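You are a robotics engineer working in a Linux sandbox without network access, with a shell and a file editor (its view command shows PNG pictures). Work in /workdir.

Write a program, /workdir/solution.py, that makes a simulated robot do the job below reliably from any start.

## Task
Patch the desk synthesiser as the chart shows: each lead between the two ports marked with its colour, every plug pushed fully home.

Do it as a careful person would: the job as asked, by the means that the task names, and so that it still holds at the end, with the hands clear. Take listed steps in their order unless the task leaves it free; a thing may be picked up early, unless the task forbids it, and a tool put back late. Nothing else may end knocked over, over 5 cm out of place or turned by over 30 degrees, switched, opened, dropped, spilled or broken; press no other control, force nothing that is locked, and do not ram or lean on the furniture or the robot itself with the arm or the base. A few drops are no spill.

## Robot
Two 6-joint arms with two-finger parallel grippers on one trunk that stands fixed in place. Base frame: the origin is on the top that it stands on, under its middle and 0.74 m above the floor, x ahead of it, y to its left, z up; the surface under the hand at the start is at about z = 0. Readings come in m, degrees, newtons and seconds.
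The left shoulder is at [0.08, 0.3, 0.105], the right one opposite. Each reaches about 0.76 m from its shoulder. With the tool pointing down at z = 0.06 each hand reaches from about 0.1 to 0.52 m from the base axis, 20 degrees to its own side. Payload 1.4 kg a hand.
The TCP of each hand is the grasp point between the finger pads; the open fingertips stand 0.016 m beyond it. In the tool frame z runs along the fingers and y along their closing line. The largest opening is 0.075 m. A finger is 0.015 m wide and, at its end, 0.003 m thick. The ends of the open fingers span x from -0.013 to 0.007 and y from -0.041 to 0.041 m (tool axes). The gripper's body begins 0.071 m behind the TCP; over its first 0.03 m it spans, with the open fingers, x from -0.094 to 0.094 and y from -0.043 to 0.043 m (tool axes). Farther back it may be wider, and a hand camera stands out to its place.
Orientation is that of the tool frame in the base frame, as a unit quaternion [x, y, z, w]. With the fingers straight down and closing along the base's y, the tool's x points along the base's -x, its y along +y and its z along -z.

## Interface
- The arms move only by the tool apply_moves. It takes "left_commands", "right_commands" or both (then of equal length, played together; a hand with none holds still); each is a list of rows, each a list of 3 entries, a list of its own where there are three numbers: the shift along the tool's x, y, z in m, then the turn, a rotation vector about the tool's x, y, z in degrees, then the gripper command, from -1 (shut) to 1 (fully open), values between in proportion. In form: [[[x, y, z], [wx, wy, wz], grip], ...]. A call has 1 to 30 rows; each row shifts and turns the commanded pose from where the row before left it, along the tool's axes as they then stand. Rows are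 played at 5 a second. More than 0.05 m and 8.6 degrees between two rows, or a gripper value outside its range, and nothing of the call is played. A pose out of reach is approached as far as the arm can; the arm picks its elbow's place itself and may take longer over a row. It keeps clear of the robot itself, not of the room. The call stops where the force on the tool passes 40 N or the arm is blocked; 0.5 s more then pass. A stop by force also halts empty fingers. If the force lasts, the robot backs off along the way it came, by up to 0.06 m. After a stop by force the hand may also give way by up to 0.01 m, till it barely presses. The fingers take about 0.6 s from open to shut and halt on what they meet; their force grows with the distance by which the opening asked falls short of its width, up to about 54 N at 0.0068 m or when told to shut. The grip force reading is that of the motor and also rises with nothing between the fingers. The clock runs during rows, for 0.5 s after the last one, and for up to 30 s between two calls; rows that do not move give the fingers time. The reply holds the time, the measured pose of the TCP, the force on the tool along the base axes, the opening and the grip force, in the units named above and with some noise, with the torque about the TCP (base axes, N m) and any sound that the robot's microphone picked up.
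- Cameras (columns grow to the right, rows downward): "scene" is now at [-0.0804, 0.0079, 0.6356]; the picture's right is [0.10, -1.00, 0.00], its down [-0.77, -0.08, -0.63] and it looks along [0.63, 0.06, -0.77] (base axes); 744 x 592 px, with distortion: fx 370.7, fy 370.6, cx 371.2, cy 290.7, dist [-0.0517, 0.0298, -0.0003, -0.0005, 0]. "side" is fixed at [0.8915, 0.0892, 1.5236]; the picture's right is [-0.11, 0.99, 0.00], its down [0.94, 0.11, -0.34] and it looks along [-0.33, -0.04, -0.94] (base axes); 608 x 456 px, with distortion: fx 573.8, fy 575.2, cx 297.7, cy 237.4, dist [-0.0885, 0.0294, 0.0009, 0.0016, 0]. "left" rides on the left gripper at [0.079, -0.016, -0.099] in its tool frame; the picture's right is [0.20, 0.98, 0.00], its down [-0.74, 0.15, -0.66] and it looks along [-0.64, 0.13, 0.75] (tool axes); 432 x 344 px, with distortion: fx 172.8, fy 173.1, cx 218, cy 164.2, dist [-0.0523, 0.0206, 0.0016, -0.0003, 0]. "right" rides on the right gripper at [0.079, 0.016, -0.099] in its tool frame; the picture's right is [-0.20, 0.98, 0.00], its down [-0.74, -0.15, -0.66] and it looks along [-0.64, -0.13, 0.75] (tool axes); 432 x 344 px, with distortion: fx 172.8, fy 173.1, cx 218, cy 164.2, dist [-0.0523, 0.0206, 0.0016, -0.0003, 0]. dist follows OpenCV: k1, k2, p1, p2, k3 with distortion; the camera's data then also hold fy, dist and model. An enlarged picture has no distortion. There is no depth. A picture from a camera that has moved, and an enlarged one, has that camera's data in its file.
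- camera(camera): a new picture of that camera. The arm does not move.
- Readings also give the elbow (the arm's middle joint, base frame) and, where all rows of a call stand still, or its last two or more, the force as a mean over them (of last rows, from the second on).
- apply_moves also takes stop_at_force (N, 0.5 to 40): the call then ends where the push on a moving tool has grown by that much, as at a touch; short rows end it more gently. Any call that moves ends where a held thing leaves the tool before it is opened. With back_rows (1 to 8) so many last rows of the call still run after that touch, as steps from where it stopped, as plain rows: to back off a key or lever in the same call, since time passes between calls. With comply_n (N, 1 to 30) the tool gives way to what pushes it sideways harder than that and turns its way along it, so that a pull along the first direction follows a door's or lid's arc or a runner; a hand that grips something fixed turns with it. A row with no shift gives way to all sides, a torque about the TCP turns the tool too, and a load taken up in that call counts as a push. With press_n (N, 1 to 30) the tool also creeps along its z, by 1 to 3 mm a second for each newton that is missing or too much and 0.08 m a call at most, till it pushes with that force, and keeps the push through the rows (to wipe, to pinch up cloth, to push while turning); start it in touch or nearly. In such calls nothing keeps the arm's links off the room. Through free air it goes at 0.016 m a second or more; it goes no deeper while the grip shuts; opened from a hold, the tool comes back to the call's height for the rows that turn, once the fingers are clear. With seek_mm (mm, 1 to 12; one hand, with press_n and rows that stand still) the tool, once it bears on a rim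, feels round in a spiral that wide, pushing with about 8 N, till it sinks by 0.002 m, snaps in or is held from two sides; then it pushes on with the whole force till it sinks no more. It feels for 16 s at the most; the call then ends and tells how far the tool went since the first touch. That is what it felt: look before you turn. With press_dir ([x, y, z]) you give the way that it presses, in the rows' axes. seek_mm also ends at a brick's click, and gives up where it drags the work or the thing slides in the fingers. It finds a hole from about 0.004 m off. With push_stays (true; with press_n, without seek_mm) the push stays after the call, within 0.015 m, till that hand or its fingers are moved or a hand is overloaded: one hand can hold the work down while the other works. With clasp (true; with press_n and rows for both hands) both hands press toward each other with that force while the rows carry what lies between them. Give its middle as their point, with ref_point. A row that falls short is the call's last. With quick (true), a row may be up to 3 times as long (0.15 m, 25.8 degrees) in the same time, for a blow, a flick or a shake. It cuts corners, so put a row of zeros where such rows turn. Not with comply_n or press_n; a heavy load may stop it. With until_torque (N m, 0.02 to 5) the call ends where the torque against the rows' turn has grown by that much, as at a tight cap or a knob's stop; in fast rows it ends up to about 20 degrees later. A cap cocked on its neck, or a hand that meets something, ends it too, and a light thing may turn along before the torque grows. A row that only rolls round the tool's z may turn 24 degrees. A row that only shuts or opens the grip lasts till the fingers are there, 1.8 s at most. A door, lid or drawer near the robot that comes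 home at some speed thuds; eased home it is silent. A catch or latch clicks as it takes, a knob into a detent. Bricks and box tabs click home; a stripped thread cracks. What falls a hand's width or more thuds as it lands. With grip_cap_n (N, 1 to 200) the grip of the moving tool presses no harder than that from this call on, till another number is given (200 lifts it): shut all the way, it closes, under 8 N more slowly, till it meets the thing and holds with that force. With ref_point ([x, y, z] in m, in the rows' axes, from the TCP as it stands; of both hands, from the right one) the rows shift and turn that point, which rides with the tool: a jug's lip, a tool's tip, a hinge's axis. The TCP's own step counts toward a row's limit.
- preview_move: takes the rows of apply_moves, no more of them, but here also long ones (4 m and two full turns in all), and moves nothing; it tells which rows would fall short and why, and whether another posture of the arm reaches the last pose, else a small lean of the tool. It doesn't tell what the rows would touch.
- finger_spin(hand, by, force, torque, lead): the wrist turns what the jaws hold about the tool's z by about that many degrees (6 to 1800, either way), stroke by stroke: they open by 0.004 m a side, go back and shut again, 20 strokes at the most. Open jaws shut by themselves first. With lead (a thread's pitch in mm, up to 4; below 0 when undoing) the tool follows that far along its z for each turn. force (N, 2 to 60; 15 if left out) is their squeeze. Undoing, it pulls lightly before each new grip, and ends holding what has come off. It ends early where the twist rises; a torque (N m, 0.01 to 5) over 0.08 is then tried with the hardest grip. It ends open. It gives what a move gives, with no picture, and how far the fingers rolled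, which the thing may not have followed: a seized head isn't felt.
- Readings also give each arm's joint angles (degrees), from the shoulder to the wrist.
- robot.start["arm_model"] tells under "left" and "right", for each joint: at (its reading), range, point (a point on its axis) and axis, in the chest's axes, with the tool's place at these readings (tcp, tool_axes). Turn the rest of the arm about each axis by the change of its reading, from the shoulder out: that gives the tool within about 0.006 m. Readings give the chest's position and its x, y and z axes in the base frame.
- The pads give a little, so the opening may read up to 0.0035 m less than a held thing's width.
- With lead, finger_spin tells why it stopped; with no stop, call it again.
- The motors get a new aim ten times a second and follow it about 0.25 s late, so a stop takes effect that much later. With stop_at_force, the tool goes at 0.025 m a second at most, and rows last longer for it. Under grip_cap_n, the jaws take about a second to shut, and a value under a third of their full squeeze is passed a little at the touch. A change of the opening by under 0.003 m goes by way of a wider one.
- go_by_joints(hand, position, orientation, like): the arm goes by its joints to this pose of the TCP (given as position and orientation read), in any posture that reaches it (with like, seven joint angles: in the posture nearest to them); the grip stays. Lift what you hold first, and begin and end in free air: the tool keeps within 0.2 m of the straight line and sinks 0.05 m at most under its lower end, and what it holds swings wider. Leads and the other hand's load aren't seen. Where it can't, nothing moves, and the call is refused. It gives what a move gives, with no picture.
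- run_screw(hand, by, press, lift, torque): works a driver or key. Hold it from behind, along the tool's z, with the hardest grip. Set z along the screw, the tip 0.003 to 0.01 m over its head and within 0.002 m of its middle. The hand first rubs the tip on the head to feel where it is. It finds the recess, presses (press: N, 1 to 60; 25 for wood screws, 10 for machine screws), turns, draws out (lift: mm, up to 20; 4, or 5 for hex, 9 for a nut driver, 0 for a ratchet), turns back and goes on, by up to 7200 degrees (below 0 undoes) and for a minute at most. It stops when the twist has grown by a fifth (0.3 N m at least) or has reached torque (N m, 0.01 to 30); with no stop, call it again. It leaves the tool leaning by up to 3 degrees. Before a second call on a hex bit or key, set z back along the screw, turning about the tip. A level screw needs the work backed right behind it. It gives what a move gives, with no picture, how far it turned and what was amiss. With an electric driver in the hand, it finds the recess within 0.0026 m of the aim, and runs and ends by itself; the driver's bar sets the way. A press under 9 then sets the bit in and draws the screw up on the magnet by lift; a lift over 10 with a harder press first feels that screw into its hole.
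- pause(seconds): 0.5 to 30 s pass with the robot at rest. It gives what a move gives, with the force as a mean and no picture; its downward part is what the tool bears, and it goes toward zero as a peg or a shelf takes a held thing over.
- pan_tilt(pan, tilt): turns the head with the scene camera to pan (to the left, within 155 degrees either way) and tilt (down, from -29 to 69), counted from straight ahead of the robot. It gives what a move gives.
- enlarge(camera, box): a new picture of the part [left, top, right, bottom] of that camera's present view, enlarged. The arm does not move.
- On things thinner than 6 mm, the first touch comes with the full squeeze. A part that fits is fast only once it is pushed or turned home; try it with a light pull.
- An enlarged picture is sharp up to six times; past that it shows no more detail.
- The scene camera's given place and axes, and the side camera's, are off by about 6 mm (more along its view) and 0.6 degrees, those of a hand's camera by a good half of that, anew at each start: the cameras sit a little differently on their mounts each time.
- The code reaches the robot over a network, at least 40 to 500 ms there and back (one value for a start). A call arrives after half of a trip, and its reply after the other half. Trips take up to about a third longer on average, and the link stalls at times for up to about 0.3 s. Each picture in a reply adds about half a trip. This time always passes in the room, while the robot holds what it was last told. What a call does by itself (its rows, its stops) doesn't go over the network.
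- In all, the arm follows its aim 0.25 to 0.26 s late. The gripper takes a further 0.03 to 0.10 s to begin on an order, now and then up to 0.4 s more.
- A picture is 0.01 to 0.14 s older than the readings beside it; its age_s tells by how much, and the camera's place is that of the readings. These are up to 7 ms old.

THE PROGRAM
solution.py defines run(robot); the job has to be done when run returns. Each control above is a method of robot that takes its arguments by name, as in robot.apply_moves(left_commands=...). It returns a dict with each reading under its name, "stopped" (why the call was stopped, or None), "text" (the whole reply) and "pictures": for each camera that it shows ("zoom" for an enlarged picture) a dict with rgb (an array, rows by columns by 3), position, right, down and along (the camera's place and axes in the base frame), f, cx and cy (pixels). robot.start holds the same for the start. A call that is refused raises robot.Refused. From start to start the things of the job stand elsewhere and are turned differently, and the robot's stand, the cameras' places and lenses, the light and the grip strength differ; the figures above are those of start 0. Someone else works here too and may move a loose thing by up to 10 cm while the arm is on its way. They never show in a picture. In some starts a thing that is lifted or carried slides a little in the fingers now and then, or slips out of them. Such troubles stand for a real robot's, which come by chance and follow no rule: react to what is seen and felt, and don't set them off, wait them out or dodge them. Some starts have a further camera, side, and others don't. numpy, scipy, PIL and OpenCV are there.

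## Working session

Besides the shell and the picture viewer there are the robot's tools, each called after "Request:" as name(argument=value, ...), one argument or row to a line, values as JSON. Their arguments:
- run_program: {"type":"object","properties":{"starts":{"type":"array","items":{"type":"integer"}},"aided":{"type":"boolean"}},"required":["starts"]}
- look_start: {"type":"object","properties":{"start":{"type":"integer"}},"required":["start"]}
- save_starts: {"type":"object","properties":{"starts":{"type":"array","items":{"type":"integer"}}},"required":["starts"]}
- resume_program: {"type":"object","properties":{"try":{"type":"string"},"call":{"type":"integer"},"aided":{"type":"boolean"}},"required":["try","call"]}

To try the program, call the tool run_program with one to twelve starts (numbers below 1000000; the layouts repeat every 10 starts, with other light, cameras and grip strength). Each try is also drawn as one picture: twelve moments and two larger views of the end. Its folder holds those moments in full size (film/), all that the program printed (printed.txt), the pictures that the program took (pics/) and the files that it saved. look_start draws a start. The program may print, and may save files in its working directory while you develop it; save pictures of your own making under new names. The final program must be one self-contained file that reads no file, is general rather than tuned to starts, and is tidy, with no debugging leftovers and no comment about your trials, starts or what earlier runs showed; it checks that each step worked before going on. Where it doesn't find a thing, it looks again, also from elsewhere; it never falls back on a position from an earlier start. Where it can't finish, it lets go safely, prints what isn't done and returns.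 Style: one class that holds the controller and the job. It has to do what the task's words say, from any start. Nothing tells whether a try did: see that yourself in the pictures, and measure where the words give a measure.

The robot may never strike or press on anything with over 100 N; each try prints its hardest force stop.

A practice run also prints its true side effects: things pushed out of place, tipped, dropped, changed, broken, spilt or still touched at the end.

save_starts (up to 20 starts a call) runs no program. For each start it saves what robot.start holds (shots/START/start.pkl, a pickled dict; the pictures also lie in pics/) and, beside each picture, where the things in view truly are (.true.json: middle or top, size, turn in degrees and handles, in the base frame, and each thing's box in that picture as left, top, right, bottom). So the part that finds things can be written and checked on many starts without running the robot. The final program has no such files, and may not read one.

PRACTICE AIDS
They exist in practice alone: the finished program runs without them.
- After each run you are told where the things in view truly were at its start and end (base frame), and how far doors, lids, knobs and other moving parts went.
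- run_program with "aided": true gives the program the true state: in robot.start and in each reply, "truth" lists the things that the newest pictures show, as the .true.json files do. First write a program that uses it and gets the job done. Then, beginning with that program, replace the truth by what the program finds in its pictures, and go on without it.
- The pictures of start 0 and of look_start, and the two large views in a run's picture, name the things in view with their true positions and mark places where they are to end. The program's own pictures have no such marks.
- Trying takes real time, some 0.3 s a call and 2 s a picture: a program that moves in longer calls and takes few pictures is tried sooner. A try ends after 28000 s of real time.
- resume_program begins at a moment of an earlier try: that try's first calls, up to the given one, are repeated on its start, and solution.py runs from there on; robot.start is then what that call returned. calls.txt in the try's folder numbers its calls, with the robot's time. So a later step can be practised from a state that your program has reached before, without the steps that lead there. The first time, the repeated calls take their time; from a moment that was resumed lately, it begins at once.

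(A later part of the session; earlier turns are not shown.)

```bash
cd /workdir && cat src/d_plugs.py src/e_plan.py
```

```text
    # Seeing plugs

    @staticmethod
    def colour_map(rgb, colour, leeway=1):
        """How much each pixel looks like the lead's colour, from 0 to 1."""
        hue, saturation, value = cv2.split(cv2.cvtColor(rgb, cv2.COLOR_RGB2HSV))
        if COLOURS[colour] is None:
            return ramp(saturation, 0.36, 0.2) * ramp(value, 0.15, 0.7)
        middle, spread, least = COLOURS[colour]
        off = abs((hue - middle + 180) % 360 - 180) / spread
        return ramp(off, 1.3 * leeway, 0.7 / leeway) * ramp(saturation, least - 0.08, least + 0.1) * ramp(value, 0.05, 0.14)

    def layers(self, view, colour, blur):
        """The view's colours and its likeness to the lead, blurred by so many pixels."""
        key = colour, max(round(2 * np.log2(blur)), -1)
        if key not in view.layers:
            layers = np.dstack([np.sqrt(view.rgb), self.colour_map(view.rgb, colour)]).astype(np.float32)
            view.layers[key] = cv2.GaussianBlur(layers, (0, 0), 2 ** (key[1] / 2))
        return view.layers[key]

    @staticmethod
    def outline(points, axes, eye):
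        """Samples of plugs' outlines as seen from the eye: place, outward direction, station."""
        sides = ([(t, BODY_RADIUS) for t in np.linspace(-0.002, 0.002 - BODY, 8)]
                 + [(t, SHAFT_RADIUS) for t in np.linspace(0.006, SHAFT - 0.003, 7)]
                 + [(-0.033, 0.00375), (-0.036, 0.0033)])
        rims = ([(-0.0001, 0.0068, a, 1) for a in (35, 50, 130, 145)]
                + [(0.0001 - BODY, 0.0068, a, -1) for a in (30, 40, 140, 150)]
                + [(SHAFT, 0.0016, a, 1) for a in (65, 90, 115)])
        station, radius, angle, end = np.array([(*side, a, 0) for side in sides for a in (0, 180)] + rims).T
        axes = axes[..., None, :]
        middles = points[..., None, :] + station[:, None] * axes
        ray = unit(eye - middles)
        across = unit(np.cross(axes, ray))
        depth = np.cross(across, axes) * -np.sign(dot(ray, axes) * end)[..., None]
        cos, sin = np.cos(angle * DEG)[:, None], np.sin(angle * DEG)[:, None]
        lengthwise = np.cross(ray, across) * end[:, None]
        outward = unit(across * cos * (abs(dot(ray, axes))[..., None] + 1e-6) + lengthwise * sin)
        return middles + radius[:, None] * (across * cos + depth * sin), outward, station

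    def hidden(self, view, points):
        """Which points a hand, an arm, the synthesiser or the picture's edge hides."""
        eye = view.frame[:3, 3]
        steps = np.cumsum(np.linspace(0.001, 0.008, 20) if view.camera in HANDS else np.linspace(0.001, 0.028, 32))
        sight = points[..., None, :] + unit(eye - points)[..., None, :] * steps[:, None]
        blocked = box_distance(into(self.synth, sight), [-0.128, -0.16, -0.05], [0.08, 0.16, 0]) < 0
        for arm, tool, opening in view.hands:
            x, y, z = np.moveaxis(into(tool, sight), -1, 0)
            back, out = 0.018 - z, abs(y) - opening / 2
            within = (back > 0) & (back < 0.18) & (x < 0.008) & (x > np.maximum(-0.009 - 1.2 * back, -0.096))
            blocked |= within & np.where(back < 0.075, (out > 0.0003) & (out < 0.005 + 0.35 * back), abs(y) < 0.045)
            if view.camera != arm.hand:
                links = self.chain(arm, self.solve(arm, tool))[1][1:5]
                for start, end in zip(links, links[1:]):
                    blocked |= line_distance(sight, start, end) < 0.035
        return blocked.any(-1) | ~in_picture(view, points)

    def edge_strength(self, colour, inner, outer, station):
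        """How much pairs of samples just inside and outside an outline speak for it."""
        contrast = norm(inner[..., :3] - outer[..., :3])
        likeness = inner[..., 3] * (1 - (0.8 if COLOURS[colour] else 0.2) * outer[..., 3])
        metal = 1 - inner[..., 3] * (0.8 if COLOURS[colour] else 0)
        return contrast / (contrast + 0.06) * np.where(station > 0, metal, likeness)

    def plug_scores(self, view, colour, points, axes, gap):
        """The edge strength along the outlines of supposed plugs, with gap as the tolerance."""
        places, outward, station = self.outline(points, axes, view.frame[:3, 3])
        depth = max(np.mean(into(view.frame, points)[..., 2]), 0.05)
        layers = self.layers(view, colour, 0.5 * gap * view.f / depth)
        inner, outer = (sample(view, layers, places + side * gap * outward) for side in (-1, 1))
        return self.edge_strength(colour, inner, outer, station) * in_picture(view, places + 2 * gap * outward)

    def scatter_fit(self, views, colour, place, spread):
        """The plug pose that fits best among those that place makes of parameters round zero."""
        tries = self.random.normal(size=(700, len(spread))) * spread
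        for gap, width in ((0.0022, 0.35), (0.0016, 0.18), (0.001, 0.08), (0.0007, 0)):
            points, axes = place(tries)
            scores = sum(self.plug_scores(view, colour, points, axes, gap).mean(-1) for view in views)
            best = tries[np.argsort(-scores)[:12]]
            tries = np.r_[best, np.repeat(best, 25, 0) + self.random.normal(size=(300, len(spread))) * spread * width]
        return points[scores.argmax()], axes[scores.argmax()]

    def edge_fit(self, views, colour, point, axis, ties=(), drift=np.zeros(3), slack=0.0005):
        """Fits a plug to the edges near its outline; returns point, axis, drift and scores.

        A tie (station, normal, offset, tolerance) keeps a point of the axis near a plane.
        The drift, about as large as slack, is how far off a hand's camera sees the plug.
        """
        def seen_at(view):
            return point + drift * (view.camera in HANDS)

        offsets = np.arange(-34, 35) * 0.0001
        shown = [~self.hidden(view, self.outline(seen_at(view), axis, view.frame[:3, 3])[0]) for view in views]
        for width in (1.2, 1, 0.8, 0.6, 0.5, 0.4, 0.35, 0.3, 0.25, 0.25, 0.25):
            rows = [np.eye(9)[6:] / slack, np.eye(9)[:6] / np.repeat([0.003, 0.1, 1], 3), [np.r_[0 * X, axis, 0 * X] * 1e4]]
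            sides = [-drift / slack, np.zeros(7)]
            for station, normal, offset, tolerance in ties:
                rows.append([np.r_[normal, station * normal, 0 * X] / tolerance])
                sides.append([(offset - (point + station * axis) @ normal) / tolerance])
            for view, seen in zip(views, shown):
                places, outward, station = self.outline(seen_at(view), axis, view.frame[:3, 3])
                pixel = norm(point - view.frame[:3, 3]) / view.f
                lag = 2 * int(np.clip(round(1.2 * pixel / 0.0001), 3, 10))
                profile = sample(view, self.layers(view, colour, 0.7),
                                 places[:, None] + outward[:, None] * offsets[:, None])
                middles = offsets[lag // 2:-lag // 2]
                contrast = norm(profile[:, :-lag, :3] - profile[:, lag:, :3])
                weight = self.edge_strength(colour, profile[:, :-lag], profile[:, lag:], station[:, None]) ** 2
                weight *= np.exp(-0.5 * (middles / max(width * 0.001, pixel)) ** 2)
                shift = (weight * contrast) @ middles / ((weight * contrast).sum(1) + 1e-9)
                trust = np.sqrt(weight.max(1)) * seen / (0.0002 + 0.5 * pixel)
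                rows.append(np.c_[outward, station[:, None] * outward, outward * (view.camera in HANDS)] * trust[:, None])
                sides.append(1.3 * shift * trust)
            change = np.linalg.lstsq(np.concatenate(rows), np.concatenate(sides), rcond=None)[0]
            point, axis, drift = point + change[:3], unit(axis + change[3:6]), drift + change[6:]
        scores = np.array([self.plug_scores(view, colour, seen_at(view), axis, 0.0007) for view in views]) * shown
        body, shaft = (scores[:, part].sum() / max(np.array(shown)[:, part].sum(), 8)
                       for part in (station < 0, station > 0))
        return SimpleNamespace(point=point, axis=axis, drift=drift, body=body, shaft=shaft, score=body ** 0.6 * shaft ** 0.4)

    def ground(self, points):
        """The height of the desk, the mat or the panel under the points."""
        on_mat = box_distance(into(self.mat, points)[..., :2], [-0.18, -0.405], [0.163, 0.405]) < 0
        on_panel = box_distance(into(self.synth, points)[..., :2], [-0.128, -0.16], [0.08, 0.16]) < 0
        return np.where(on_panel, PANEL_Z, MAT_Z * on_mat)

    def blobs(self, view, colour, middle, reach):
        """Where things of the colour and as thick as a plug's body would rest on the desk."""
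        offsets = np.arange(-reach, reach, 0.001)
        points = grid(offsets, offsets, [0])[:, :, 0] + middle
        layers = sample(view, self.layers(view, colour, 0.7), points)
        likeness = layers[..., 3] * (1 if COLOURS[colour] else 2 * layers[..., :3].min(-1) ** 2)
        thick, wide = (cv2.morphologyEx(likeness, cv2.MORPH_OPEN, cv2.getStructuringElement(cv2.MORPH_ELLIPSE, (k, k)))
                       for k in (9, 29))
        strength = cv2.GaussianBlur(thick - wide, (0, 0), 6)
        peaks = (strength == cv2.dilate(strength, np.ones((15, 15)))) & (strength > 0.08)
        eye = view.frame[:3, 3]
        rays = (points[peaks] - eye)[:, None]
        sight = eye + rays * (np.arange(0.07, 0.0065, -0.001)[:, None] - eye[2]) / rays[..., 2:]
        resting = sight[np.arange(len(rays)), np.argmax(sight[..., 2] < self.ground(sight) + BODY_RADIUS + 0.0005, 1)]
        able = (into(self.mat, resting)[:, 0] < 0.17) & (self.chart_distance(resting) > 0.02)
        if not COLOURS[colour]:
            able &= resting[:, 2] < 0.03
        return resting[able & ~self.hidden(view, resting)]

    def likely_plugs(self, view, colour, middle, reach):
        """For each blob, the plug lying or leaning there whose outline shows best."""
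        tries = grid([-0.005, 0, 0.005], [-0.002, 0.002], [0], HEADINGS[::2], [0, 0.6]).reshape(-1, 5)
        guesses = []
        for resting in self.blobs(view, colour, middle, reach):
            scores = self.plug_scores(view, colour, *self.leaning(view, resting, tries), 0.0025).mean(-1)
            guesses.append(SimpleNamespace(camera=view.camera, resting=resting, score=scores.max()))
        return guesses

    @staticmethod
    def leaning(view, resting, tries):
        """Plugs seen at a resting place, from shifts along, across and up, heading and dip."""
        along, across, up, heading, dip = tries.T
        level, ray = turn(Z, heading), view.frame[:3, 3] - resting
        axes = (level @ turn(Y, dip))[..., 0]
        rise = np.maximum(0.044 * abs(np.sin(dip)) - 0.005, 0) + np.maximum(up, 0)
        return (resting + (along + BODY / 2)[:, None] * axes + across[:, None] * level[..., 1]
                + rise[:, None] * ray / ray[2]), axes

    def spot_plugs(self, colour, guesses, found, count):
        """Takes a close look at the best guesses and adds the loose plugs that show, up to count."""
        standing = [plug for plug in self.plugs if plug.colour == colour and plug.port is not None]
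        for guess in sorted(guesses, key=lambda guess: -guess.score)[:5]:
            eye = self.camera_frame(guess.camera)[:3, 3]
            if len(found) >= count or guess.score < 0.25:
                break
            if any(line_distance(self.middle(each), eye, guess.resting) < 0.014 for each in found + standing):
                continue
            fit = self.fit_on_ray(self.look(guess.camera, guess.resting, 0.065), colour, guess.resting)
            if (fit.score > 0.42 and fit.body > (0.4 if COLOURS[colour] else 0.5)
                    and all(norm(self.middle(fit) - self.middle(each)) > 0.012 for each in found + standing)):
                found.append(fit)

    def fit_on_ray(self, view, colour, resting):
        """Fits a plug whose body shows in the view as if it rested at this place."""
        tries = grid(np.linspace(-0.009, 0.009, 5), [-0.003, 0, 0.003], [0], HEADINGS[::2], [0, 0.5, 1]).reshape(-1, 5)
        scores = self.plug_scores(view, colour, *self.leaning(view, resting, tries), 0.002).mean(-1)
        fits = []
        for _ in range(2):
            best = tries[scores.argmax()]
            scores[np.cos(tries[:, 3] - best[3]) > 0] = 0
            start = self.scatter_fit([view], colour, lambda change: self.leaning(view, resting, best + change),
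                                     np.array([0.003, 0.002, 0.012, 0.15, 0.3]))
            fits.append(self.rested([view], colour, self.edge_fit([view], colour, *start)))
        return max(fits, key=lambda fit: fit.score)

    def rested(self, views, colour, fit, slack=0.0005):
        """Refits a loose plug as resting on what is under it: flat, unless a tilt fits clearly better."""
        stations = np.array([SHAFT - 0.001, 0, -BODY])
        points = fit.point + stations[:, None] * fit.axis
        rest = self.ground(points) + norm(fit.axis[:2]) * np.array([SHAFT_RADIUS, BODY_RADIUS, BODY_RADIUS])
        lowest = np.argmin(points[:, 2] - rest)
        if abs(points[lowest, 2] - rest[lowest]) > 0.015:
            return fit
        tilted = self.edge_fit(views, colour, fit.point, fit.axis, [(stations[lowest], Z, rest[lowest], 0.001)], fit.drift, slack)
        rays, height = points - views[0].frame[:3, 3], self.ground(self.middle(fit)) + BODY_RADIUS
        points = points + rays * (height - points[:, 2:]) / rays[:, 2:]
        flat = self.edge_fit(views, colour, points[1], unit(points[0] - points[2]),
                             [(station, Z, height, 0.00005) for station in (0, -BODY)], fit.drift, slack)
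        return flat if flat.score > 0.93 * tilted.score else tilted

    @staticmethod
    def middle(plug):
        return plug.point - plug.axis * BODY / 2


    # Choosing postures

    @staticmethod
    def grasp_pose(point, axis, slant, approach):
        """The tool pose that holds a plug from the approach direction, its axis slant off the fingers."""
        sin, cos = np.sin(slant)[..., None], np.cos(slant)[..., None]
        x, z = sin * axis - cos * np.sign(sin) * approach, cos * axis + abs(sin) * approach
        axes = np.stack([x, np.cross(z, x), z], -1)
        return pose(point - axis * BODY / 2 - axes @ PINCH, axes)

    @staticmethod
    def approaches(axis, angles):
        """Directions square to a plug: round a standing one, or to either side of straight down."""
        first = X if axis[2] < -0.95 else -Z
        return turn(-axis, angles) @ unit(first - (first @ axis) * axis)

    def awkwardness(self, arm, tools, skip):
        """A cost of tool poses for nearness to joint limits and to things; infinite if impossible."""
        joints = self.joints_for(arm, tools)
        raised = self.joints_for(arm, shifted(tools, 0.045 * Z))
        margin = np.minimum(np.minimum(joints, raised) - JOINT_LOW, JOINT_HIGH - np.maximum(joints, raised))
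        margin = (margin * [1, 1, 0.4, 1, 1, 1]).min(-1)
        cost = np.full(margin.shape, np.inf)
        able = margin > 3 * DEG
        gap = self.clearance(arm, joints[able], 0.026, skip, tips=False)
        brush = np.maximum(self.brush(arm, joints[able]), self.brush(arm, raised[able]))
        cost[able] = (2 * ramp(margin[able], 14 * DEG, 3 * DEG) ** 2 + 3 * ramp(gap, 0.014, 0.003) ** 2
                      + 500 * brush + np.where(gap < 0.003, np.inf, 0))
        return cost

    def pick_options(self, arm, plug):
        """For each slant, the cost and the approach angle of the best way to take the plug."""
        standing = plug.axis[2] < -0.95
        reach = 180 if standing else 20 + 100 * plug.axis[2] ** 2
        angles = np.linspace(-reach, reach, 73 if standing else 11) * DEG
        tools = self.grasp_pose(plug.point, plug.axis, SLANTS[:, None], self.approaches(plug.axis, angles))
        cost = self.awkwardness(arm, tools, plug) + 20 * tools[..., 2, 1] ** 2
        return cost.min(1), angles[cost.argmin(1)]

    def entry_cost(self, arm, tools, plug, port):
        """The cost of tool poses at a port, where the head camera should see past the hand."""
        sight = unit((self.hole(port) - self.camera_frame("scene")[:3, 3])[:2])
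        return self.awkwardness(arm, tools, plug) + 2 * (unit(tools[..., :2, 2]) @ sight) ** 2

    def entry_options(self, arm, plug, port):
        """For each slant, the cost of the best way to start the plug into the port."""
        tools = self.grasp_pose(self.hole(port) + 0.018 * Z, -Z, SLANTS[STANDS, None], self.approaches(-Z, HEADINGS))
        cost = np.full(len(SLANTS), np.inf)
        cost[STANDS] = self.entry_cost(arm, tools, plug, port).min(1) + 1.5 * abs(SLANTS[STANDS] - 33 * DEG)
        return cost

    def port_routes(self, plug, goal):
        """Ways for a held plug to its port: straight, or by a free port where it is taken anew.

        Each has an arm, the next port and, for each slant of the grasp, the cost from there on.
        """
        free = set(range(len(PORTS))) - {each.port for each in self.plugs} | {goal}
        table = {(hand, port): self.entry_options(arm, plug, port) for hand, arm in self.arms.items() for port in free}
        routes = []
        for (hand, port), cost in table.items():
            onward = 0 if port == goal else 3 + min((table[each, port] + table[each, goal]).min() for each in HANDS)
            span = norm((self.hole(port) - self.anchor(plug))[:2])
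            if plug.mate.port is None:
                onward += 100 * max(span - 0.13, 0)
            elif port != goal and span > CABLE - 0.07:
                continue
            routes.append(SimpleNamespace(arm=self.arms[hand], port=port, cost=cost + onward + 3 * span))
        return routes

    @staticmethod
    def anchor(plug):
        """Where the other end of the plug's cable is."""
        end = plug if plug.mate.point is None else plug.mate
        return end.point - TAIL * end.axis

    def lay_places(self, plug):
        """Points and axes for the plug to lie at, on free ground and with its tail toward its other end."""
        around, far, skew = grid(HEADINGS[::3], [0.17, 0.21, 0.25, 0.29], np.array([-60, -30, 0, 30, 60]) * DEG).reshape(-1, 3).T
        points, axes = self.anchor(plug) + far[:, None] * (turn(Z, around) @ X), turn(Z, around + skew) @ X
        bed = points[:, None] + np.linspace(-0.05, 0.04, 5)[:, None] * axes[:, None]
        heights = self.ground(bed[:, :, None] + 0.02 * np.array([X, -X, Y, -Y]))
        points[:, 2] = heights.max((1, 2)) + BODY_RADIUS
        able = (np.ptp(heights, axis=(1, 2)) == 0) & (points[:, 2] < PANEL_Z)
        able &= (into(self.mat, bed)[..., 0].max(1) < 0.13) & (self.chart_distance(points) > 0.05) & (points[:, 0] > 0.24)
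        for other in self.plugs:
            if other is not plug and other.point is not None:
                able &= norm((bed - other.point)[..., :2]).min(1) > 0.045
        return points[able], axes[able], (abs(skew) + 10 * norm(points - plug.point))[able]

    def lay_routes(self, plug, routes):
        """Ways to lay the plug down anew, so that it can then be taken along one of the routes."""
        points, axes, onward = self.lay_places(plug)
        tools = self.grasp_pose(points[:, None], axes[:, None], SLANTS, -Z)
        table = {hand: self.awkwardness(arm, tools, plug) for hand, arm in self.arms.items()}
        onward = 5 + onward + np.min([(table[route.arm.hand] + route.cost).min(1) for route in routes], 0)
        return [SimpleNamespace(arm=arm, port=None, point=points[i], axis=axes[i], cost=table[hand][i] + onward[i])
                for hand, arm in self.arms.items() for i in np.flatnonzero(np.isfinite(onward))]

    def plan(self, plug, goal):
        """The cheapest way to take the plug and bring it to its port, or nearer to that."""
        taking = {hand: self.pick_options(arm, plug) for hand, arm in self.arms.items()}

        def costs(route):
            return route.cost + taking[route.arm.hand][0]

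        routes = self.port_routes(plug, goal)
        if plug.port is None:
            routes += self.lay_routes(plug, routes)
        best = min(routes, key=lambda route: costs(route).min())
        choice = costs(best).argmin()
        best.total, best.slant, best.angle = costs(best)[choice], SLANTS[choice], taking[best.arm.hand][1][choice]
        return best
```

```bash
cd /workdir && cat src/f_steps.py
```

```text
    # Getting ready

    def viewpoints(self, arm, targets):
        """Safe postures that show the hand's camera most of the targets past the shut fingers.

        Returns their joints, the camera's place from the targets' middle, and the share that shows.
        """
        joints = self.random.uniform([-75, -16, 22, -60, -82, -112], [75, 60, 120, 82, 82, 112], (60000, 6)) * DEG
        tools = self.chain(arm, joints + arm.errors[:6])[0]
        cameras = tools @ arm.mount
        local = (targets - cameras[:, None, :3, 3]) @ cameras[:, :3, :3]
        across, down = np.moveaxis(local[..., :2] / np.maximum(local[..., 2:], 1e-3), -1, 0)
        fingers = (down > -0.33) & (abs(across) < 0.3 + 0.55 * down + 0.3 * (down > 0.3))
        share = ((abs(across) < 1.2) & (abs(down) < 0.93) & ~fingers).mean(1)
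        able = share > 0.5
        if not self.wanted:
            able &= -arm.side * joints[:, 0] < 20 * DEG
        able[able] = (self.clearance(arm, joints[able], 0.01) > 0.045) & (self.brush(arm, joints[able]) == 0)
        if not able.any():
            raise Setback(f"the {arm.hand} hand finds no place to look from")
        return joints[able], cameras[able, :3, 3] - targets.mean(0), share[able]

    def calibrate(self, arm):
        """Looks at the panel from unlike postures to learn where the hand truly is."""
        options, eyes, share = self.viewpoints(arm, out_of(self.synth, PORTS))
        options = options[(share > 0.85) & (norm(eyes) < 0.33) & (unit(eyes)[:, 2] > 0.45)]
        visited = [self.joints(arm)]
        while len(arm.sightings) < 7:
            if len(visited) > 14 or not len(options):
                raise Setback(f"the {arm.hand} hand's camera does not make out the panel")
            visited.append(options[np.argmax(norm((options[:, None] - visited) * [2, 2, 1, 1, 1, 1]).min(1))])
            self.travel(arm, visited[-1])
            view = self.look(arm.hand, out_of(self.synth, PORTS), 0.03)
            if len(arm.sightings) < 4:
                seen = self.search_panel(view, self.synth, 0.05, np.arange(-8, 9, 2) * DEG)
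                view.frame = self.synth @ np.linalg.inv(seen) @ view.frame
            if self.register(view, 0.01) >= 4 and self.register(view) >= 10:
                self.learn_errors(arm, view)

    def study_chart(self):
        """Reads the chart, which stands between the arms and faces away from the head."""
        targets = out_of(self.chart, grid([-0.22, -0.155, -0.09], np.linspace(-0.23, 0.11, 7), [0]).reshape(-1, 3))
        for attempt in range(8):
            arm = self.arms["right" if attempt % 2 else "left"]
            with contextlib.suppress(Setback):
                options, eyes, share = self.viewpoints(arm, targets)
                self.travel(arm, options[np.argmax(3 * share + unit(eyes) @ SHEET_AXES[:, 2])])
                self.read_chart(self.look(arm.hand, targets))
            self.rest(arm)
            if self.wanted:
                return
        raise Setback("the chart could not be read")

    def prepare(self):
        self.find_panel()
        for arm in self.arms.values():
            arm.grip = -0.9
            self.rest(arm)
        for arm in self.arms.values():
            self.calibrate(arm)
            self.rest(arm)
        self.study_chart()
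        for colour in self.wanted:
            ends = [SimpleNamespace(colour=colour, point=None, axis=None, port=None, home=False) for _ in range(2)]
            ends[0].mate, ends[1].mate = ends[::-1]
            self.plugs += ends

    # Finding the leads

    def survey(self, colour, thorough=True):
        """Finds the loose plugs of a lead."""
        loose = [plug for plug in self.plugs if plug.colour == colour and plug.port is None]
        found, rounds = [], self.search_rounds(colour, loose)
        for _ in range(99 if thorough else 2):
            if len(found) < len(loose):
                self.spot_plugs(colour, next(rounds, []), found, len(loose))
        for plug, fit in itertools.zip_longest(loose, found):
            plug.point, plug.axis = (fit.point, fit.axis) if fit else (None, None)

    def search_rounds(self, colour, loose):
        """Guesses at loose plugs: where they were, in the head camera's view, then in the hands' views."""
        yield [SimpleNamespace(camera="scene", resting=self.middle(plug), score=1) for plug in loose if plug.point is not None]
        middles = [np.array([0.4, y, MAT_Z + BODY_RADIUS]) for y in (-0.44, 0, 0.44)]
        self.overview = self.overview or [self.look("scene", middle, 0.24) for middle in middles]
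        yield [guess for view, middle in zip(self.overview, middles) for guess in self.likely_plugs(view, colour, middle, 0.3)]
        patches = [out_of(self.synth, np.array(place)) for place in
                   ([0.11, -0.09, -0.04], [0.11, 0.09, -0.04], [-0.02, 0, 0], [-0.02, -0.28, -0.04], [-0.02, 0.28, -0.04])]
        patches = [np.array([x, y, 0.01]) for x in (0.2, 0.42, 0.02) for y in (0.53, -0.53)] + patches
        known = [plug.point for plug in self.plugs if plug.colour == colour and plug.point is not None]
        if known:
            patches = [patch for patch in sorted(patches, key=lambda patch: norm(patch - known[0])) if norm(patch - known[0]) < 0.5]
        for patch in patches:
            arm = self.arms["left" if patch[1] > self.synth[1, 3] - 0.01 else "right"]
            with contextlib.suppress(Setback):
                options, eyes, share = self.viewpoints(arm, patch + grid([-0.1, 0, 0.1], [-0.1, 0, 0.1], [0]).reshape(-1, 3))
                cost = 10 * norm(eyes - [0.02, 0, 0.25]) - 5 * share + 0.3 * norm(options - self.joints(arm))
                self.reach(arm, options[cost.argmin()], 0.004)
                yield self.likely_plugs(self.look(arm.hand, patch, 0.2), colour, patch, 0.2)

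    def close_views(self, arm, target, radius=0.05):
        return [self.look(camera, target, radius) for camera in (arm.hand, "scene")]

    def refit(self, views, plug):
        """Fits a loose plug anew in close views, near where it was thought to be."""
        def place(tries):
            axes = unit(axis + tries[:, 3:])
            return middle + tries[:, :3] + axes * BODY / 2, axes

        middle, axis, middles = self.middle(plug), plug.axis, []
        for view, spread in zip(views, ((0.005, 0.15), (0.003, 0.04))):
            point, axis = self.scatter_fit([view], plug.colour, place, np.repeat(spread, 3))
            middle = point - axis * BODY / 2
            middles.append(middle)
        fit = self.edge_fit(views, plug.colour, point, axis, (), middles[0] - middle, 0.002)
        return self.rested(views, plug.colour, fit, 0.002)

    def gauge(self, plug):
        """How far the plug's shoulder stands above its port, and how well it shows there."""
        view = self.look("scene", self.hole(plug.port) + 0.02 * Z, 0.08)
        self.register(view)
        heights = np.arange(-0.002, SHAFT, 0.00025)
        points = self.hole(plug.port) + heights[:, None] * Z
        places, _, station = self.outline(points, -Z, view.frame[:3, 3])
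        scores = self.plug_scores(view, plug.colour, points, -Z, 0.0007)[:, station < 0].mean(1)
        return heights[scores.argmax()], scores.max()

    # Handling a plug

    def clench(self, arm, plug, point):
        """Shuts the fingers on the plug, whose point the arm reckons to be at this place."""
        tool = self.tool(arm)
        self.set_fingers(arm, 0)
        if not 0.0105 < self.opening(arm) < 0.015:
            raise Setback(f"the {plug.colour} plug is not between the fingers")
        arm.held = plug
        arm.grasp = SimpleNamespace(point=into(tool, point) * [1, 0, 1], axis=unit(plug.axis @ tool[:3, :3] * [1, 0, 1]))

    def take(self, plug, goal):
        """Looks at the plug from close by and lifts it; returns the plan for it."""
        drift, arm = 0, None
        for _ in range(4):
            plan = self.plan(plug, goal)
            if np.isinf(plan.total):
                raise Setback(f"a {plug.colour} plug lies where no hand can take it")
            grasp = self.grasp_pose(plug.point + drift, plug.axis, plan.slant, self.approaches(plug.axis, plan.angle))
            above = self.joints_for(plan.arm, shifted(grasp, 0.04 * Z))
            if arm is plan.arm and abs(above - self.joints(arm)).max() < 12 * DEG:
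                break
            arm = plan.arm
            self.reach(arm, above, 0.027)
            views = self.close_views(arm, plug.point)
            if plug.port is None:
                fit = self.refit(views, plug)
                if fit.score < 0.35:
                    raise Setback(f"a {plug.colour} plug is no longer where it was")
                plug.point, plug.axis, drift = fit.point, fit.axis, fit.drift
            else:
                self.register(views[0])
                drift = out_of(self.camera_frame(arm.hand), into(views[0].frame, plug.point)) - plug.point
        else:
            raise Setback(f"a {plug.colour} plug does not show clearly")
        self.glide(arm, shifted(grasp, 0.014 * Z))
        self.steer(arm, self.tool(arm), shifted(grasp, 0.007 * Z))
        self.settle(arm, grasp, 0.0015, 3)
        self.clench(arm, plug, plug.point + drift)
        plan.drift = drift
        return plan

    def lift(self, arm):
        """Lifts the held plug off the ground, or draws it out of its port."""
        plug, start = arm.held, self.tool(arm)
        if plug.port is not None:
            depth = PANEL_Z + SHAFT - plug.point[2]
            for force in np.arange(3, 24, 2):
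                risen = self.tool(arm)[2, 3] - start[2, 3]
                if risen > depth - 0.002:
                    break
                self.bear(arm, shifted(start, (risen + 0.003) * Z), -force)
            else:
                raise Setback(f"the {plug.colour} plug does not come out of its port")
        plug.port = None
        self.glide(arm, shifted(start, 0.05 * Z))
        self.sight_held(arm)

    def sight_held(self, arm, hole=None):
        """Measures how the plug sits in the fingers; near a hole, also the tool's error there."""
        tool, grasp, slack = self.tool(arm), arm.grasp, 0.0005
        if hole is None:
            views = [self.look(arm.hand, out_of(tool, grasp.point), 0.05)]
        else:
            views = self.close_views(arm, hole + 0.015 * Z, 0.06)
            if self.register(views[0]) < 4:
                slack = 0.002
        fix = views[0].frame @ np.linalg.inv(self.camera_frame(arm.hand))
        tool = fix @ tool

        def place(tries):
            axes = turn(Y, tries[:, 3]) @ grasp.axis
            return out_of(tool, self.middle(grasp) + tries[:, :3] + axes * BODY / 2), axes @ tool[:3, :3].T

        across = tool[:3, 1]
        ties = [(station, across, across @ tool[:3, 3], 2 * slack) for station in (0, -BODY)]
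        start = self.scatter_fit(views, arm.held.colour, place, np.array([0.002, 0.0007, 0.002, 0.06]))
        fit = self.edge_fit(views, arm.held.colour, *start, ties, slack=slack)
        if fit.score < 0.3:
            raise Setback(f"the {arm.held.colour} plug does not show in the fingers")
        arm.grasp = SimpleNamespace(point=into(tool, fit.point + fit.drift), axis=fit.axis @ tool[:3, :3])
        return shifted(fix, -fit.drift)

    def upright(self, arm, tip, heading):
        """The tool pose that stands the held plug upright with its tip at a place."""
        grasp = arm.grasp
        axes = aimed(heading, np.arctan2(grasp.axis[0], grasp.axis[2])) @ turn(unit(np.cross(grasp.axis, Y)), -grasp.axis[1])
        return pose(tip - axes @ (grasp.point + SHAFT * grasp.axis), axes)

    def tip(self, arm):
        return out_of(self.tool(arm), arm.grasp.point + SHAFT * arm.grasp.axis)

    def enter(self, arm, port):
        """Steers the held plug's tip into the port; returns the hole as the arm reckons it."""
        plug = arm.held
        cost = self.entry_cost(arm, self.upright(arm, self.hole(port) - 0.009 * Z, HEADINGS), plug, port)
        if np.isinf(cost.min()):
            raise Setback(f"the {plug.colour} plug sits too askew in the fingers")
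        heading = HEADINGS[cost.argmin()]
        self.travel(arm, self.joints_for(arm, self.upright(arm, self.hole(port) + 0.036 * Z, heading)))
        self.track_panel()
        hole = self.hole(port)
        for _ in range(4):
            self.glide(arm, self.upright(arm, hole + 0.019 * Z, heading))
            for height in (0.009, 0.005):
                hole = into(self.sight_held(arm, self.hole(port)), self.hole(port))
                self.settle(arm, self.upright(arm, hole + height * Z, heading), 0.0015, 2)
            for height in (0.004, 0.003, 0.002, 0.002):
                if norm((self.tip(arm) - hole)[:2]) > 0.0008:
                    self.steer(arm, self.tool(arm), self.upright(arm, hole + height * Z, heading))
            for depth in (0.001, 0.005, 0.008, 0.008):
                if hole[2] - self.tip(arm)[2] < 0.005:
                    self.steer(arm, self.tool(arm), self.upright(arm, hole - depth * Z, heading))
            hole = into(self.sight_held(arm, self.hole(port)), self.hole(port))
            miss = self.tip(arm) - hole
            if miss[2] < -0.003 and norm(miss[:2]) < 0.002:
                plug.port, plug.point, plug.axis = port, self.hole(port) + (SHAFT + miss[2]) * Z, -Z
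                return hole
            self.glide(arm, self.upright(arm, hole + 0.035 * Z, heading))
        raise Setback(f"the {plug.colour} plug does not go into its port")

    def bear(self, arm, goal, force):
        """Aims the soft joints so far past a pose that the plug presses down there with a force."""
        joints = self.joints_for(arm, goal)
        tool, points, axes = self.chain(arm, joints + arm.errors[:6])
        torques = dot(np.cross(out_of(tool, arm.grasp.point) - points, -force * Z), axes)
        self.play(arm, [np.clip(joints + torques / STIFFNESS, JOINT_LOW, JOINT_HIGH + 2 * DEG)], 0.005, 2 * DEG)

    def push(self, arm, hole, deepest):
        """Pushes the entered plug on, to that depth or as far as the hand has room, or till it snaps home."""
        plug, depths = arm.held, np.linspace(0.008, deepest, 12)
        heading = np.arctan2(-self.tool(arm)[0, 1], self.tool(arm)[1, 1])
        joints = self.joints_for(arm, self.upright(arm, hole - depths[:, None] * Z, heading))
        deepest = depths[np.argmax(np.r_[self.clearance(arm, joints, 0.014, plug, tips=False)[1:] < 0.004, True])]
        for force in (1, 2, 3.5, 5, 7, 9, 11, 13, 15, 17, 19, 22):
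            depth = hole[2] - self.tip(arm)[2]
            if plug.home or depth + 0.004 > deepest < SHAFT:
                break
            self.bear(arm, self.upright(arm, hole - min(depth + 0.002, deepest) * Z, heading), force)
            plug.home = "snap" in self.reading["text"]
        plug.point = self.hole(plug.port) + (0 if plug.home else max(SHAFT - depth, 0)) * Z
        self.bear(arm, self.tool(arm), 0)

    def seat(self, arm, hole):
        """Pushes the entered plug home, with a steeper hold if the hand lacks room."""
        plug = arm.held
        self.push(arm, hole, SHAFT)
        if plug.home:
            return
        point, side = out_of(self.tool(arm), arm.grasp.point), np.sign(arm.grasp.axis[0])
        slants, skews = grid(np.arange(15, 45, 5) * DEG, np.arange(-30, 31, 5) * DEG).reshape(-1, 2).T
        approaches = turn(Z, skews) @ unit(self.tool(arm)[:3, 2] * [1, 1, 0])
        tools = self.grasp_pose(hole + 0.002 * Z, -Z, side * slants, approaches)
        goal = shifted(tools[np.argmin(self.awkwardness(arm, tools, plug) + 2 * abs(skews) - slants)], (point - hole) * Z)
        self.set_fingers(arm, 0.022)
        arm.held = None
        self.glide(arm, shifted(goal, 0.004 * Z))
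        self.settle(arm, goal, 0.0015, 3)
        self.clench(arm, plug, point)
        self.push(arm, hole, SHAFT)

    def lay(self, arm, point, axis):
        """Sets the held plug down flat."""
        slant = np.arctan2(arm.grasp.axis[0], arm.grasp.axis[2])
        goal = self.grasp_pose(point, axis, slant, -Z)
        self.travel(arm, self.joints_for(arm, shifted(goal, 0.04 * Z)))
        self.glide(arm, shifted(goal, 0.008 * Z))
        self.settle(arm, goal, 0.002, 3)
        arm.held.point, arm.held.axis = point, axis

    def let_go(self, arm):
        """Opens the fingers and draws them up and back, off the plug and its cable."""
        self.set_fingers(arm, 0.024)
        arm.held = None
        tool = self.tool(arm)
        self.glide(arm, shifted(tool, 0.03 * Z - 0.015 * tool[:3, 2]))
        self.glide(arm, shifted(tool, 0.08 * Z - 0.07 * tool[:3, 2]), 0.02)

    # The job

    def advance(self, colour):
        """Brings one more plug of the lead into its port, or a step nearer to it."""
        self.survey(colour)
        ends = [plug for plug in self.plugs if plug.colour == colour]
        goals = [port for port in self.wanted[colour] if all(plug.port != port for plug in ends)]
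        choices = ([(plug, plug.port) for plug in ends if plug.port in self.wanted[colour] and not plug.home]
                   or [(plug, goal) for plug in ends if plug.port is None and plug.point is not None for goal in goals]
                   or [(plug, goal) for plug in ends if plug.port is not None and not plug.home for goal in goals])
        if not choices:
            raise Setback(f"a {colour} plug was not found")
        plug, goal = min(choices, key=lambda choice: self.plan(*choice).total)
        plan = self.take(plug, goal)
        arm = plan.arm
        if plug.port == goal:
            self.seat(arm, self.hole(goal) + plan.drift)
        else:
            self.lift(arm)
            if plan.port is None:
                self.lay(arm, plan.point, plan.axis)
            elif plan.port in goals:
                self.seat(arm, self.enter(arm, plan.port))
            else:
                self.push(arm, self.enter(arm, plan.port), 0.02)
        self.let_go(arm)
        self.rest(arm)
        if plug.port is not None:
            height, score = self.gauge(plug)
            if not plug.home:
                plug.point = self.hole(plug.port) + height * Z

    def recover(self):
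        """Puts down what a hand still holds and brings both arms to rest."""
        for arm in self.arms.values():
            if arm.held and self.opening(arm) < 0.005:
                arm.held.point, arm.held.port, arm.held = None, None, None
            if arm.held and arm.held.port is None:
                points, axes, skews = self.lay_places(arm.held)
                slant = np.arctan2(arm.grasp.axis[0], arm.grasp.axis[2])
                cost = self.awkwardness(arm, self.grasp_pose(points, axes, slant, -Z), arm.held) + skews
                self.lay(arm, points[cost.argmin()], axes[cost.argmin()])
            if arm.grip < -0.95:
                self.let_go(arm)
            self.rest(arm)

    def patch(self, order):
        for colour in order:
            for _ in range(7):
                if all(plug.home for plug in self.plugs if plug.colour == colour):
                    break
                try:
                    self.advance(colour)
                except Setback as setback:
                    self.note(setback)
                    self.recover()

    def note(self, setback):
        print(setback)
```

```bash
cd /workdir && cat dev.py mk.sh lg.sh x1.py x5.py x6.py ed.py off.py; ls runs; ls runs/020_start3 runs/020_start3/pics | head -80
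```

```text
import pickle as _pk, time as _time, os as _os, traceback as _tb
np.set_printoptions(precision=4,suppress=True,linewidth=250)
_log=open('log.txt','w'); _t0=_time.time()
def log(*a):
    _log.write(' '.join(str(x) for x in a)+'\n'); _log.flush()
class _Spy:
    def __init__(s,r): s.r=r; s.start=r.start; s.Refused=r.Refused; s.n=0; s.truth=None
    def __getattr__(s,k):
        def f(**kw):
            out=getattr(s.r,k)(**kw); s.n+=1
            if out.get('truth'): s.truth=out['truth']
            if k=='apply_moves':
                extra=[l for l in out['text'].split('\n') if l.strip() and not l.startswith(('left_','right_','chest','head','time','stops so far')) and 'allow a turn' not in l]
                if extra: log('      TEXT',s.n,extra)
            return out
        return f
def _truth(self,colour,near=None):
    t=[x for x in self.robot.truth or [] if x['name']==colour+' patch plug']
    if near is not None: t=sorted(t,key=lambda x:norm(np.array(x['centre'])-near))[:1]
    return [(list(map(float,x['centre'])),x.get('tilt')) for x in t]
def _wrap(name,after=None,before=None):
    f=getattr(Patcher,name,None)
    if f is None: return
    def g(self,*a,**k):
        if before: before(self,*a,**k)
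        r=f(self,*a,**k)
        if after: after(self,r,*a,**k)
        return r
    setattr(Patcher,name,g)
def _short(x):
    if hasattr(x,'hand'): return x.hand
    if hasattr(x,'mate'): return f'{x.colour}@{x.point} ax {None if x.axis is None else x.axis.round(2)} port {x.port}'
    if isinstance(x,float): return round(x/DEG)
    return x
def _stamp(self): return '[#%d t%.0f r%.0f]'%(self.robot.n,self.reading['time'],_time.time()-_t0)
for _n in ('calibrate','study_chart','enter','seat','push','survey','lay','let_go','take','advance'):
    _wrap(_n,before=lambda self,*a,_n=_n,**k: log(_stamp(self),_n,*map(_short,a)))
def _looked(self,v,*a): v.n=self.robot.n; v.sig=int((v.rgb*255).round().astype(int).sum())
_wrap('look',_looked)
_wrap('register',lambda self,r,v,*a: log('      reg',v.n,r,(1000*((v.frame-v.f0)@[0,0,.125,1])[:3]).round(1)),lambda self,v,*a: setattr(v,'f0',v.frame))
_wrap('read_chart',lambda self,r,v: (log('chart',v.n,r,self.wanted,None if self.chart is None else (self.chart[:3,3],self.chart[0,1]/DEG)),_dump(self,'chart',[v],None)))
_os.makedirs('fits',exist_ok=True)
def _state(self): return {k:v for k,v in self.__dict__.items() if k not in('robot','reading','lenses','marks')}
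def _dump(self,kind,views,args):
    vs=[SimpleNamespace(**{k:x for k,x in v.__dict__.items() if k not in('rgb','layers')}) for v in views]
    _dump.k=getattr(_dump,'k',0)+1
    _pk.dump((kind,vs,args,self.robot.truth,_state(self)),open('fits/%04d_%s_%d.pkl'%(self.robot.n,kind,_dump.k),'wb'))
def _fit(f): return f'c {f.point-0.004*f.axis} ax {f.axis.round(2)} tilt {np.degrees(np.arccos(-f.axis[2])):.0f} dr {(f.drift*1000).round(1)} sc {f.body:.2f} {f.shaft:.2f}'
_depth=[0]
def _edge(self,f,views,colour,point,axis,ties=(),*a,**k):
    if not _depth[0]:
        log('      fit',[v.n for v in views],_fit(f),_truth(self,colour,f.point)); _dump(self,'fit',views,(colour,point,axis,ties,[f]))
_wrap('edge_fit',_edge)
def _spotted(self,f,view,colour,resting):
    _depth[0]=0; log('      ray',view.n,colour,_fit(f),_truth(self,colour,f.point)); _dump(self,'ray',[view],(colour,resting,[f]))
_wrap('fit_on_ray',_spotted,lambda *a: _depth.__setitem__(0,1))
def _refitted(self,f,views,plug):
    _depth[0]=0; log('      refit',[v.n for v in views],_fit(f),_truth(self,plug.colour,f.point)); _dump(self,'refit',views,(plug,[f]))
_wrap('refit',_refitted,lambda *a: _depth.__setitem__(0,1))
_wrap('plan',lambda self,r,plug,goal: log('    plan',_short(plug),'goal',goal,'->',r.arm.hand,r.port,'slant %.0f angle %.0f cost %.1f'%(r.slant/DEG,r.angle/DEG,r.total),getattr(r,'point',''),getattr(r,'axis','')))
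_wrap('gauge',lambda self,r,plug: log('    gauge',self.robot.n,plug.colour,plug.port,plug.home,'h %.1f sc %.2f'%(r[0]*1000,r[1]),_truth(self,plug.colour,plug.point)))
_wrap('bear',lambda self,r,arm,goal,F: log('        bear',self.robot.n,F,'tip',(1000*(self.tip(arm)-PANEL_Z*Z)).round(1),'F',self.reading[arm.hand+'_ft_force']))
_wrap('sight_held',lambda self,r,arm,*a: log('      held',(1000*self.middle(arm.grasp)).round(1),'slant %.1f skew %.1f'%(np.arctan2(arm.grasp.axis[0],arm.grasp.axis[2])/DEG,arm.grasp.axis[1]/DEG),'' if not a else ('miss',(1000*(out_of(r,self.tip(arm))-a[0])).round(1)),'q',(self.joints(arm)/DEG).round()))
def _steered(self,r,arm,now,goal,*a):
    T=self.tool(arm); h=arm.hand
    log('        steer',self.robot.n,(1000*(goal-now)[:3,3]).round(1),'moved',(1000*(T-self._was)[:3,3]).round(1),'lag',((self.solve(arm,arm.command)-self.joints(arm))/DEG).round(1),'F',self.reading[h+'_ft_force'])
_wrap('steer',_steered,lambda self,arm,*a: setattr(self,'_was',self.tool(arm)))
_wrap('set_fingers',lambda self,r,arm,*a,**k: log('      fingers',self.robot.n,a,self.opening(arm),self.reading[arm.hand+'_grasp_force']))
def save(self,name):
    d=dict(self.__dict__); d.pop('robot'); _pk.dump(d,open(f'state_{name}.pkl','wb')); log(_stamp(self),'SAVED',name)
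def restore(robot,path):
    P=Patcher.__new__(Patcher); P.__dict__.update(_pk.load(open(path,'rb'))); P.robot=_Spy(robot)
    return P
Patcher.note=lambda self,s: log(_stamp(self),'SETBACK',s)
def _snap(self,*a):
    _snap.k=getattr(_snap,'k',0)+1; save(self,'%d'%self.robot.n)
_wrap('advance',before=_snap)
#!/bin/bash
cd /workdir; cat src/[a-z]_*.py dev.py $1 > solution.py; python3 -m py_compile solution.py && echo built
#!/bin/bash
# brief log
grep -E "SETBACK|Error|File |take |enter |lay |gauge|TEXT|advance|synth" runs/$1/log.txt | grep -v -E "advance|snap'\]" | cut -c1-${2:-150}
def run(robot):
  try:
    P=Patcher(_Spy(robot)); P.prepare()
    log('synth',P.synth[:3,3])
    for c in COLOURS: P.survey(c,False)
    P.patch(['red','yellow','blue','white','green','orange'])
    P.look('scene',P.synth[:3,3],0.2)
  except Exception: log(_tb.format_exc())
def run(robot):
  try:
    P=restore(robot,'/workdir/runs/018_start3/state_19.pkl'); P.overview=[]
    for p in P.plugs:
        if p.colour=='white': p.point=None
    P.patch(['red'])
    P.look('scene',P.synth[:3,3],0.2)
  except Exception: log(_tb.format_exc())
def run(robot):
  try:
    P=restore(robot,'/workdir/runs/018_start3/state_19.pkl'); P.overview=[]
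    for p in P.plugs:
        if p.colour=='white': p.point=None
    plug=min([p for p in P.plugs if p.colour=='red'],key=lambda p:p.point[0])
    plan=P.take(plug,5); arm=plan.arm; P.lift(arm)
    play=P.play
    def slow(arm,path,*a):
        for q in path:
            play(arm,[q],*a); P.look('scene',np.array([0.5,-0.16,0.1]),0.17); log((q/DEG).round(),_truth(P,'red'))
    P.play=slow
    P.travel(arm,P.joints_for(arm,P.upright(arm,P.hole(2)+0.036*Z,85*DEG)))
  except Exception: log(_tb.format_exc())
import re,glob
def rep(old,new,n=1):
    hits=[f for f in sorted(glob.glob('/workdir/src/[a-z]_*.py')) if old in open(f).read()]
    assert hits,('missing',old[:70])
    assert n==0 or sum(open(f).read().count(old) for f in hits)==n,('count',old[:70])
    for f in hits:
        s=open(f).read(); open(f,'w').write(s.replace(old,new))
def meth(name,new):
    """replace a whole method"""
    for f in sorted(glob.glob('/workdir/src/[a-z]_*.py')):
        s=open(f).read()
        m=re.search(r'(    @staticmethod\n)?    def '+name+r'\(.*?(?=^    (def|@|#) ?|^def |\Z)',s,re.S|re.M)
        if m and (m.start()==0 or s[m.start()-1]=='\n'):
            open(f,'w').write(s[:m.start()]+(new.strip('\n')+'\n\n' if new.strip() else '')+s[m.end():]); return
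    raise Exception('no '+name)
"""offline helpers"""
import numpy as np, cv2, pickle, glob, json, time, os, tools
np.set_printoptions(precision=4,suppress=True,linewidth=170)
exec(''.join(open(f).read() for f in sorted(glob.glob('/workdir/src/[a-z]_*.py'))))
class Fake:
    def __init__(s,st): s.start=pickle.load(open(f'/workdir/shots/{st}/start.pkl','rb'))
def mkview(P,cam,p,frame=None,hands=()):
    return SimpleNamespace(camera=cam,frame=P.camera_pose(p) if frame is None else frame,rgb=p['rgb'].astype('f4')/255,f=p['f'],centre=np.array([p['cx'],p['cy']]),layers={},hands=list(hands))
def draw(P,v,fits,size=300,half=0.05,at=None):
    c=project(v,fits[0].point if at is None else at); r=half*v.f/max(into(v.frame,fits[0].point if at is None else at)[2],.03); k=size/2/r
    M=np.array([[k,0,size/2-k*c[0]],[0,k,size/2-k*c[1]]])
    im=cv2.warpAffine((v.rgb[...,::-1]*255).astype('u1'),M,(size,size),flags=2)
    for f in fits:
        pl,_,_=P.outline(f.point,f.axis,v.frame[:3,3])
        for u,h in zip(project(v,pl),P.hidden(v,pl)):
            cv2.circle(im,tuple(np.clip((M@[*u,1]*16),-1e6,1e6).astype(int)),16,(255,255,0) if h else (255,0,255),-1,16,4)
    if fits and hasattr(fits[0],'body'): cv2.putText(im,'%.2f %.2f'%(fits[0].body,fits[0].shaft),(2,14),0,.5,(0,255,255))
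    return im
_pics={}
def picture(run,v):
    if run not in _pics:
        _pics[run]=[(f[:-5]+'.png',json.load(open(f))) for f in sorted(glob.glob(run+'/pics/*zoom.json'))]
    c=[f for f,j in _pics[run] if abs(j['f']-v.f)<.06 and abs(j['cx']-v.centre[0])<.06 and abs(j['cy']-v.centre[1])<.06]
    if len(c)>1 and hasattr(v,'sig'): c=[f for f in c if abs(int(cv2.imread(f).astype(int).sum())-v.sig)<50] or c
    return cv2.imread(c[-1])[...,::-1].astype('f4')/255
def load(f):
    kind,vs,args,truth,state=pickle.load(open(f,'rb')); P=Patcher.__new__(Patcher); P.__dict__.update(state)
    for v in vs: v.rgb=picture(f.split('/fits/')[0],v); v.layers={}
    return P,kind,vs,args,truth
def state(f):
    P=Patcher.__new__(Patcher); P.__dict__.update(pickle.load(open(f,'rb'))); return P
def put(P,arm,q,opening=None):
    T=P.chain(arm,q)[0]; arm.command=T; P.reading=dict(P.reading)
    P.reading[arm.hand+'_position']=T[:3,3]; P.reading[arm.hand+'_orientation']=Rotation.from_matrix(T[:3,:3]).as_quat()
    if opening is not None: P.reading[arm.hand+'_gripper_width']=opening
002_start0
003_start0
004_start0
005_start0
005_start2
006_start0
006_start2
006_start3
006_start4
007_start2
007_start3
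007_start7
008_start2
008_start3
009_start0
009_start1
009_start5
010_start0
010_start1
010_start5
011_start0
011_start1
012_start0
013_start1
014_start1
015_start1
016_start0
016_start1
016_start3
016_start5
017_start3
018_start3
019_start3
020_start3
runs/020_start3:
calls.txt
film
film.png
fits
log.txt
pics
printed.txt
solution.py

runs/020_start3/pics:
096_zoom.json
096_zoom.png
098_zoom.json
098_zoom.png
099_zoom.json
099_zoom.png
108_zoom.json
108_zoom.png
110_zoom.json
110_zoom.png
113_zoom.json
113_zoom.png
115_zoom.json
115_zoom.png
117_zoom.json
117_zoom.png
119_zoom.json
119_zoom.png
121_zoom.json
121_zoom.png
123_zoom.json
123_zoom.png
125_zoom.json
125_zoom.png
128_zoom.json
128_zoom.png
130_zoom.json
130_zoom.png
132_zoom.json
132_zoom.png
134_zoom.json
134_zoom.png
```

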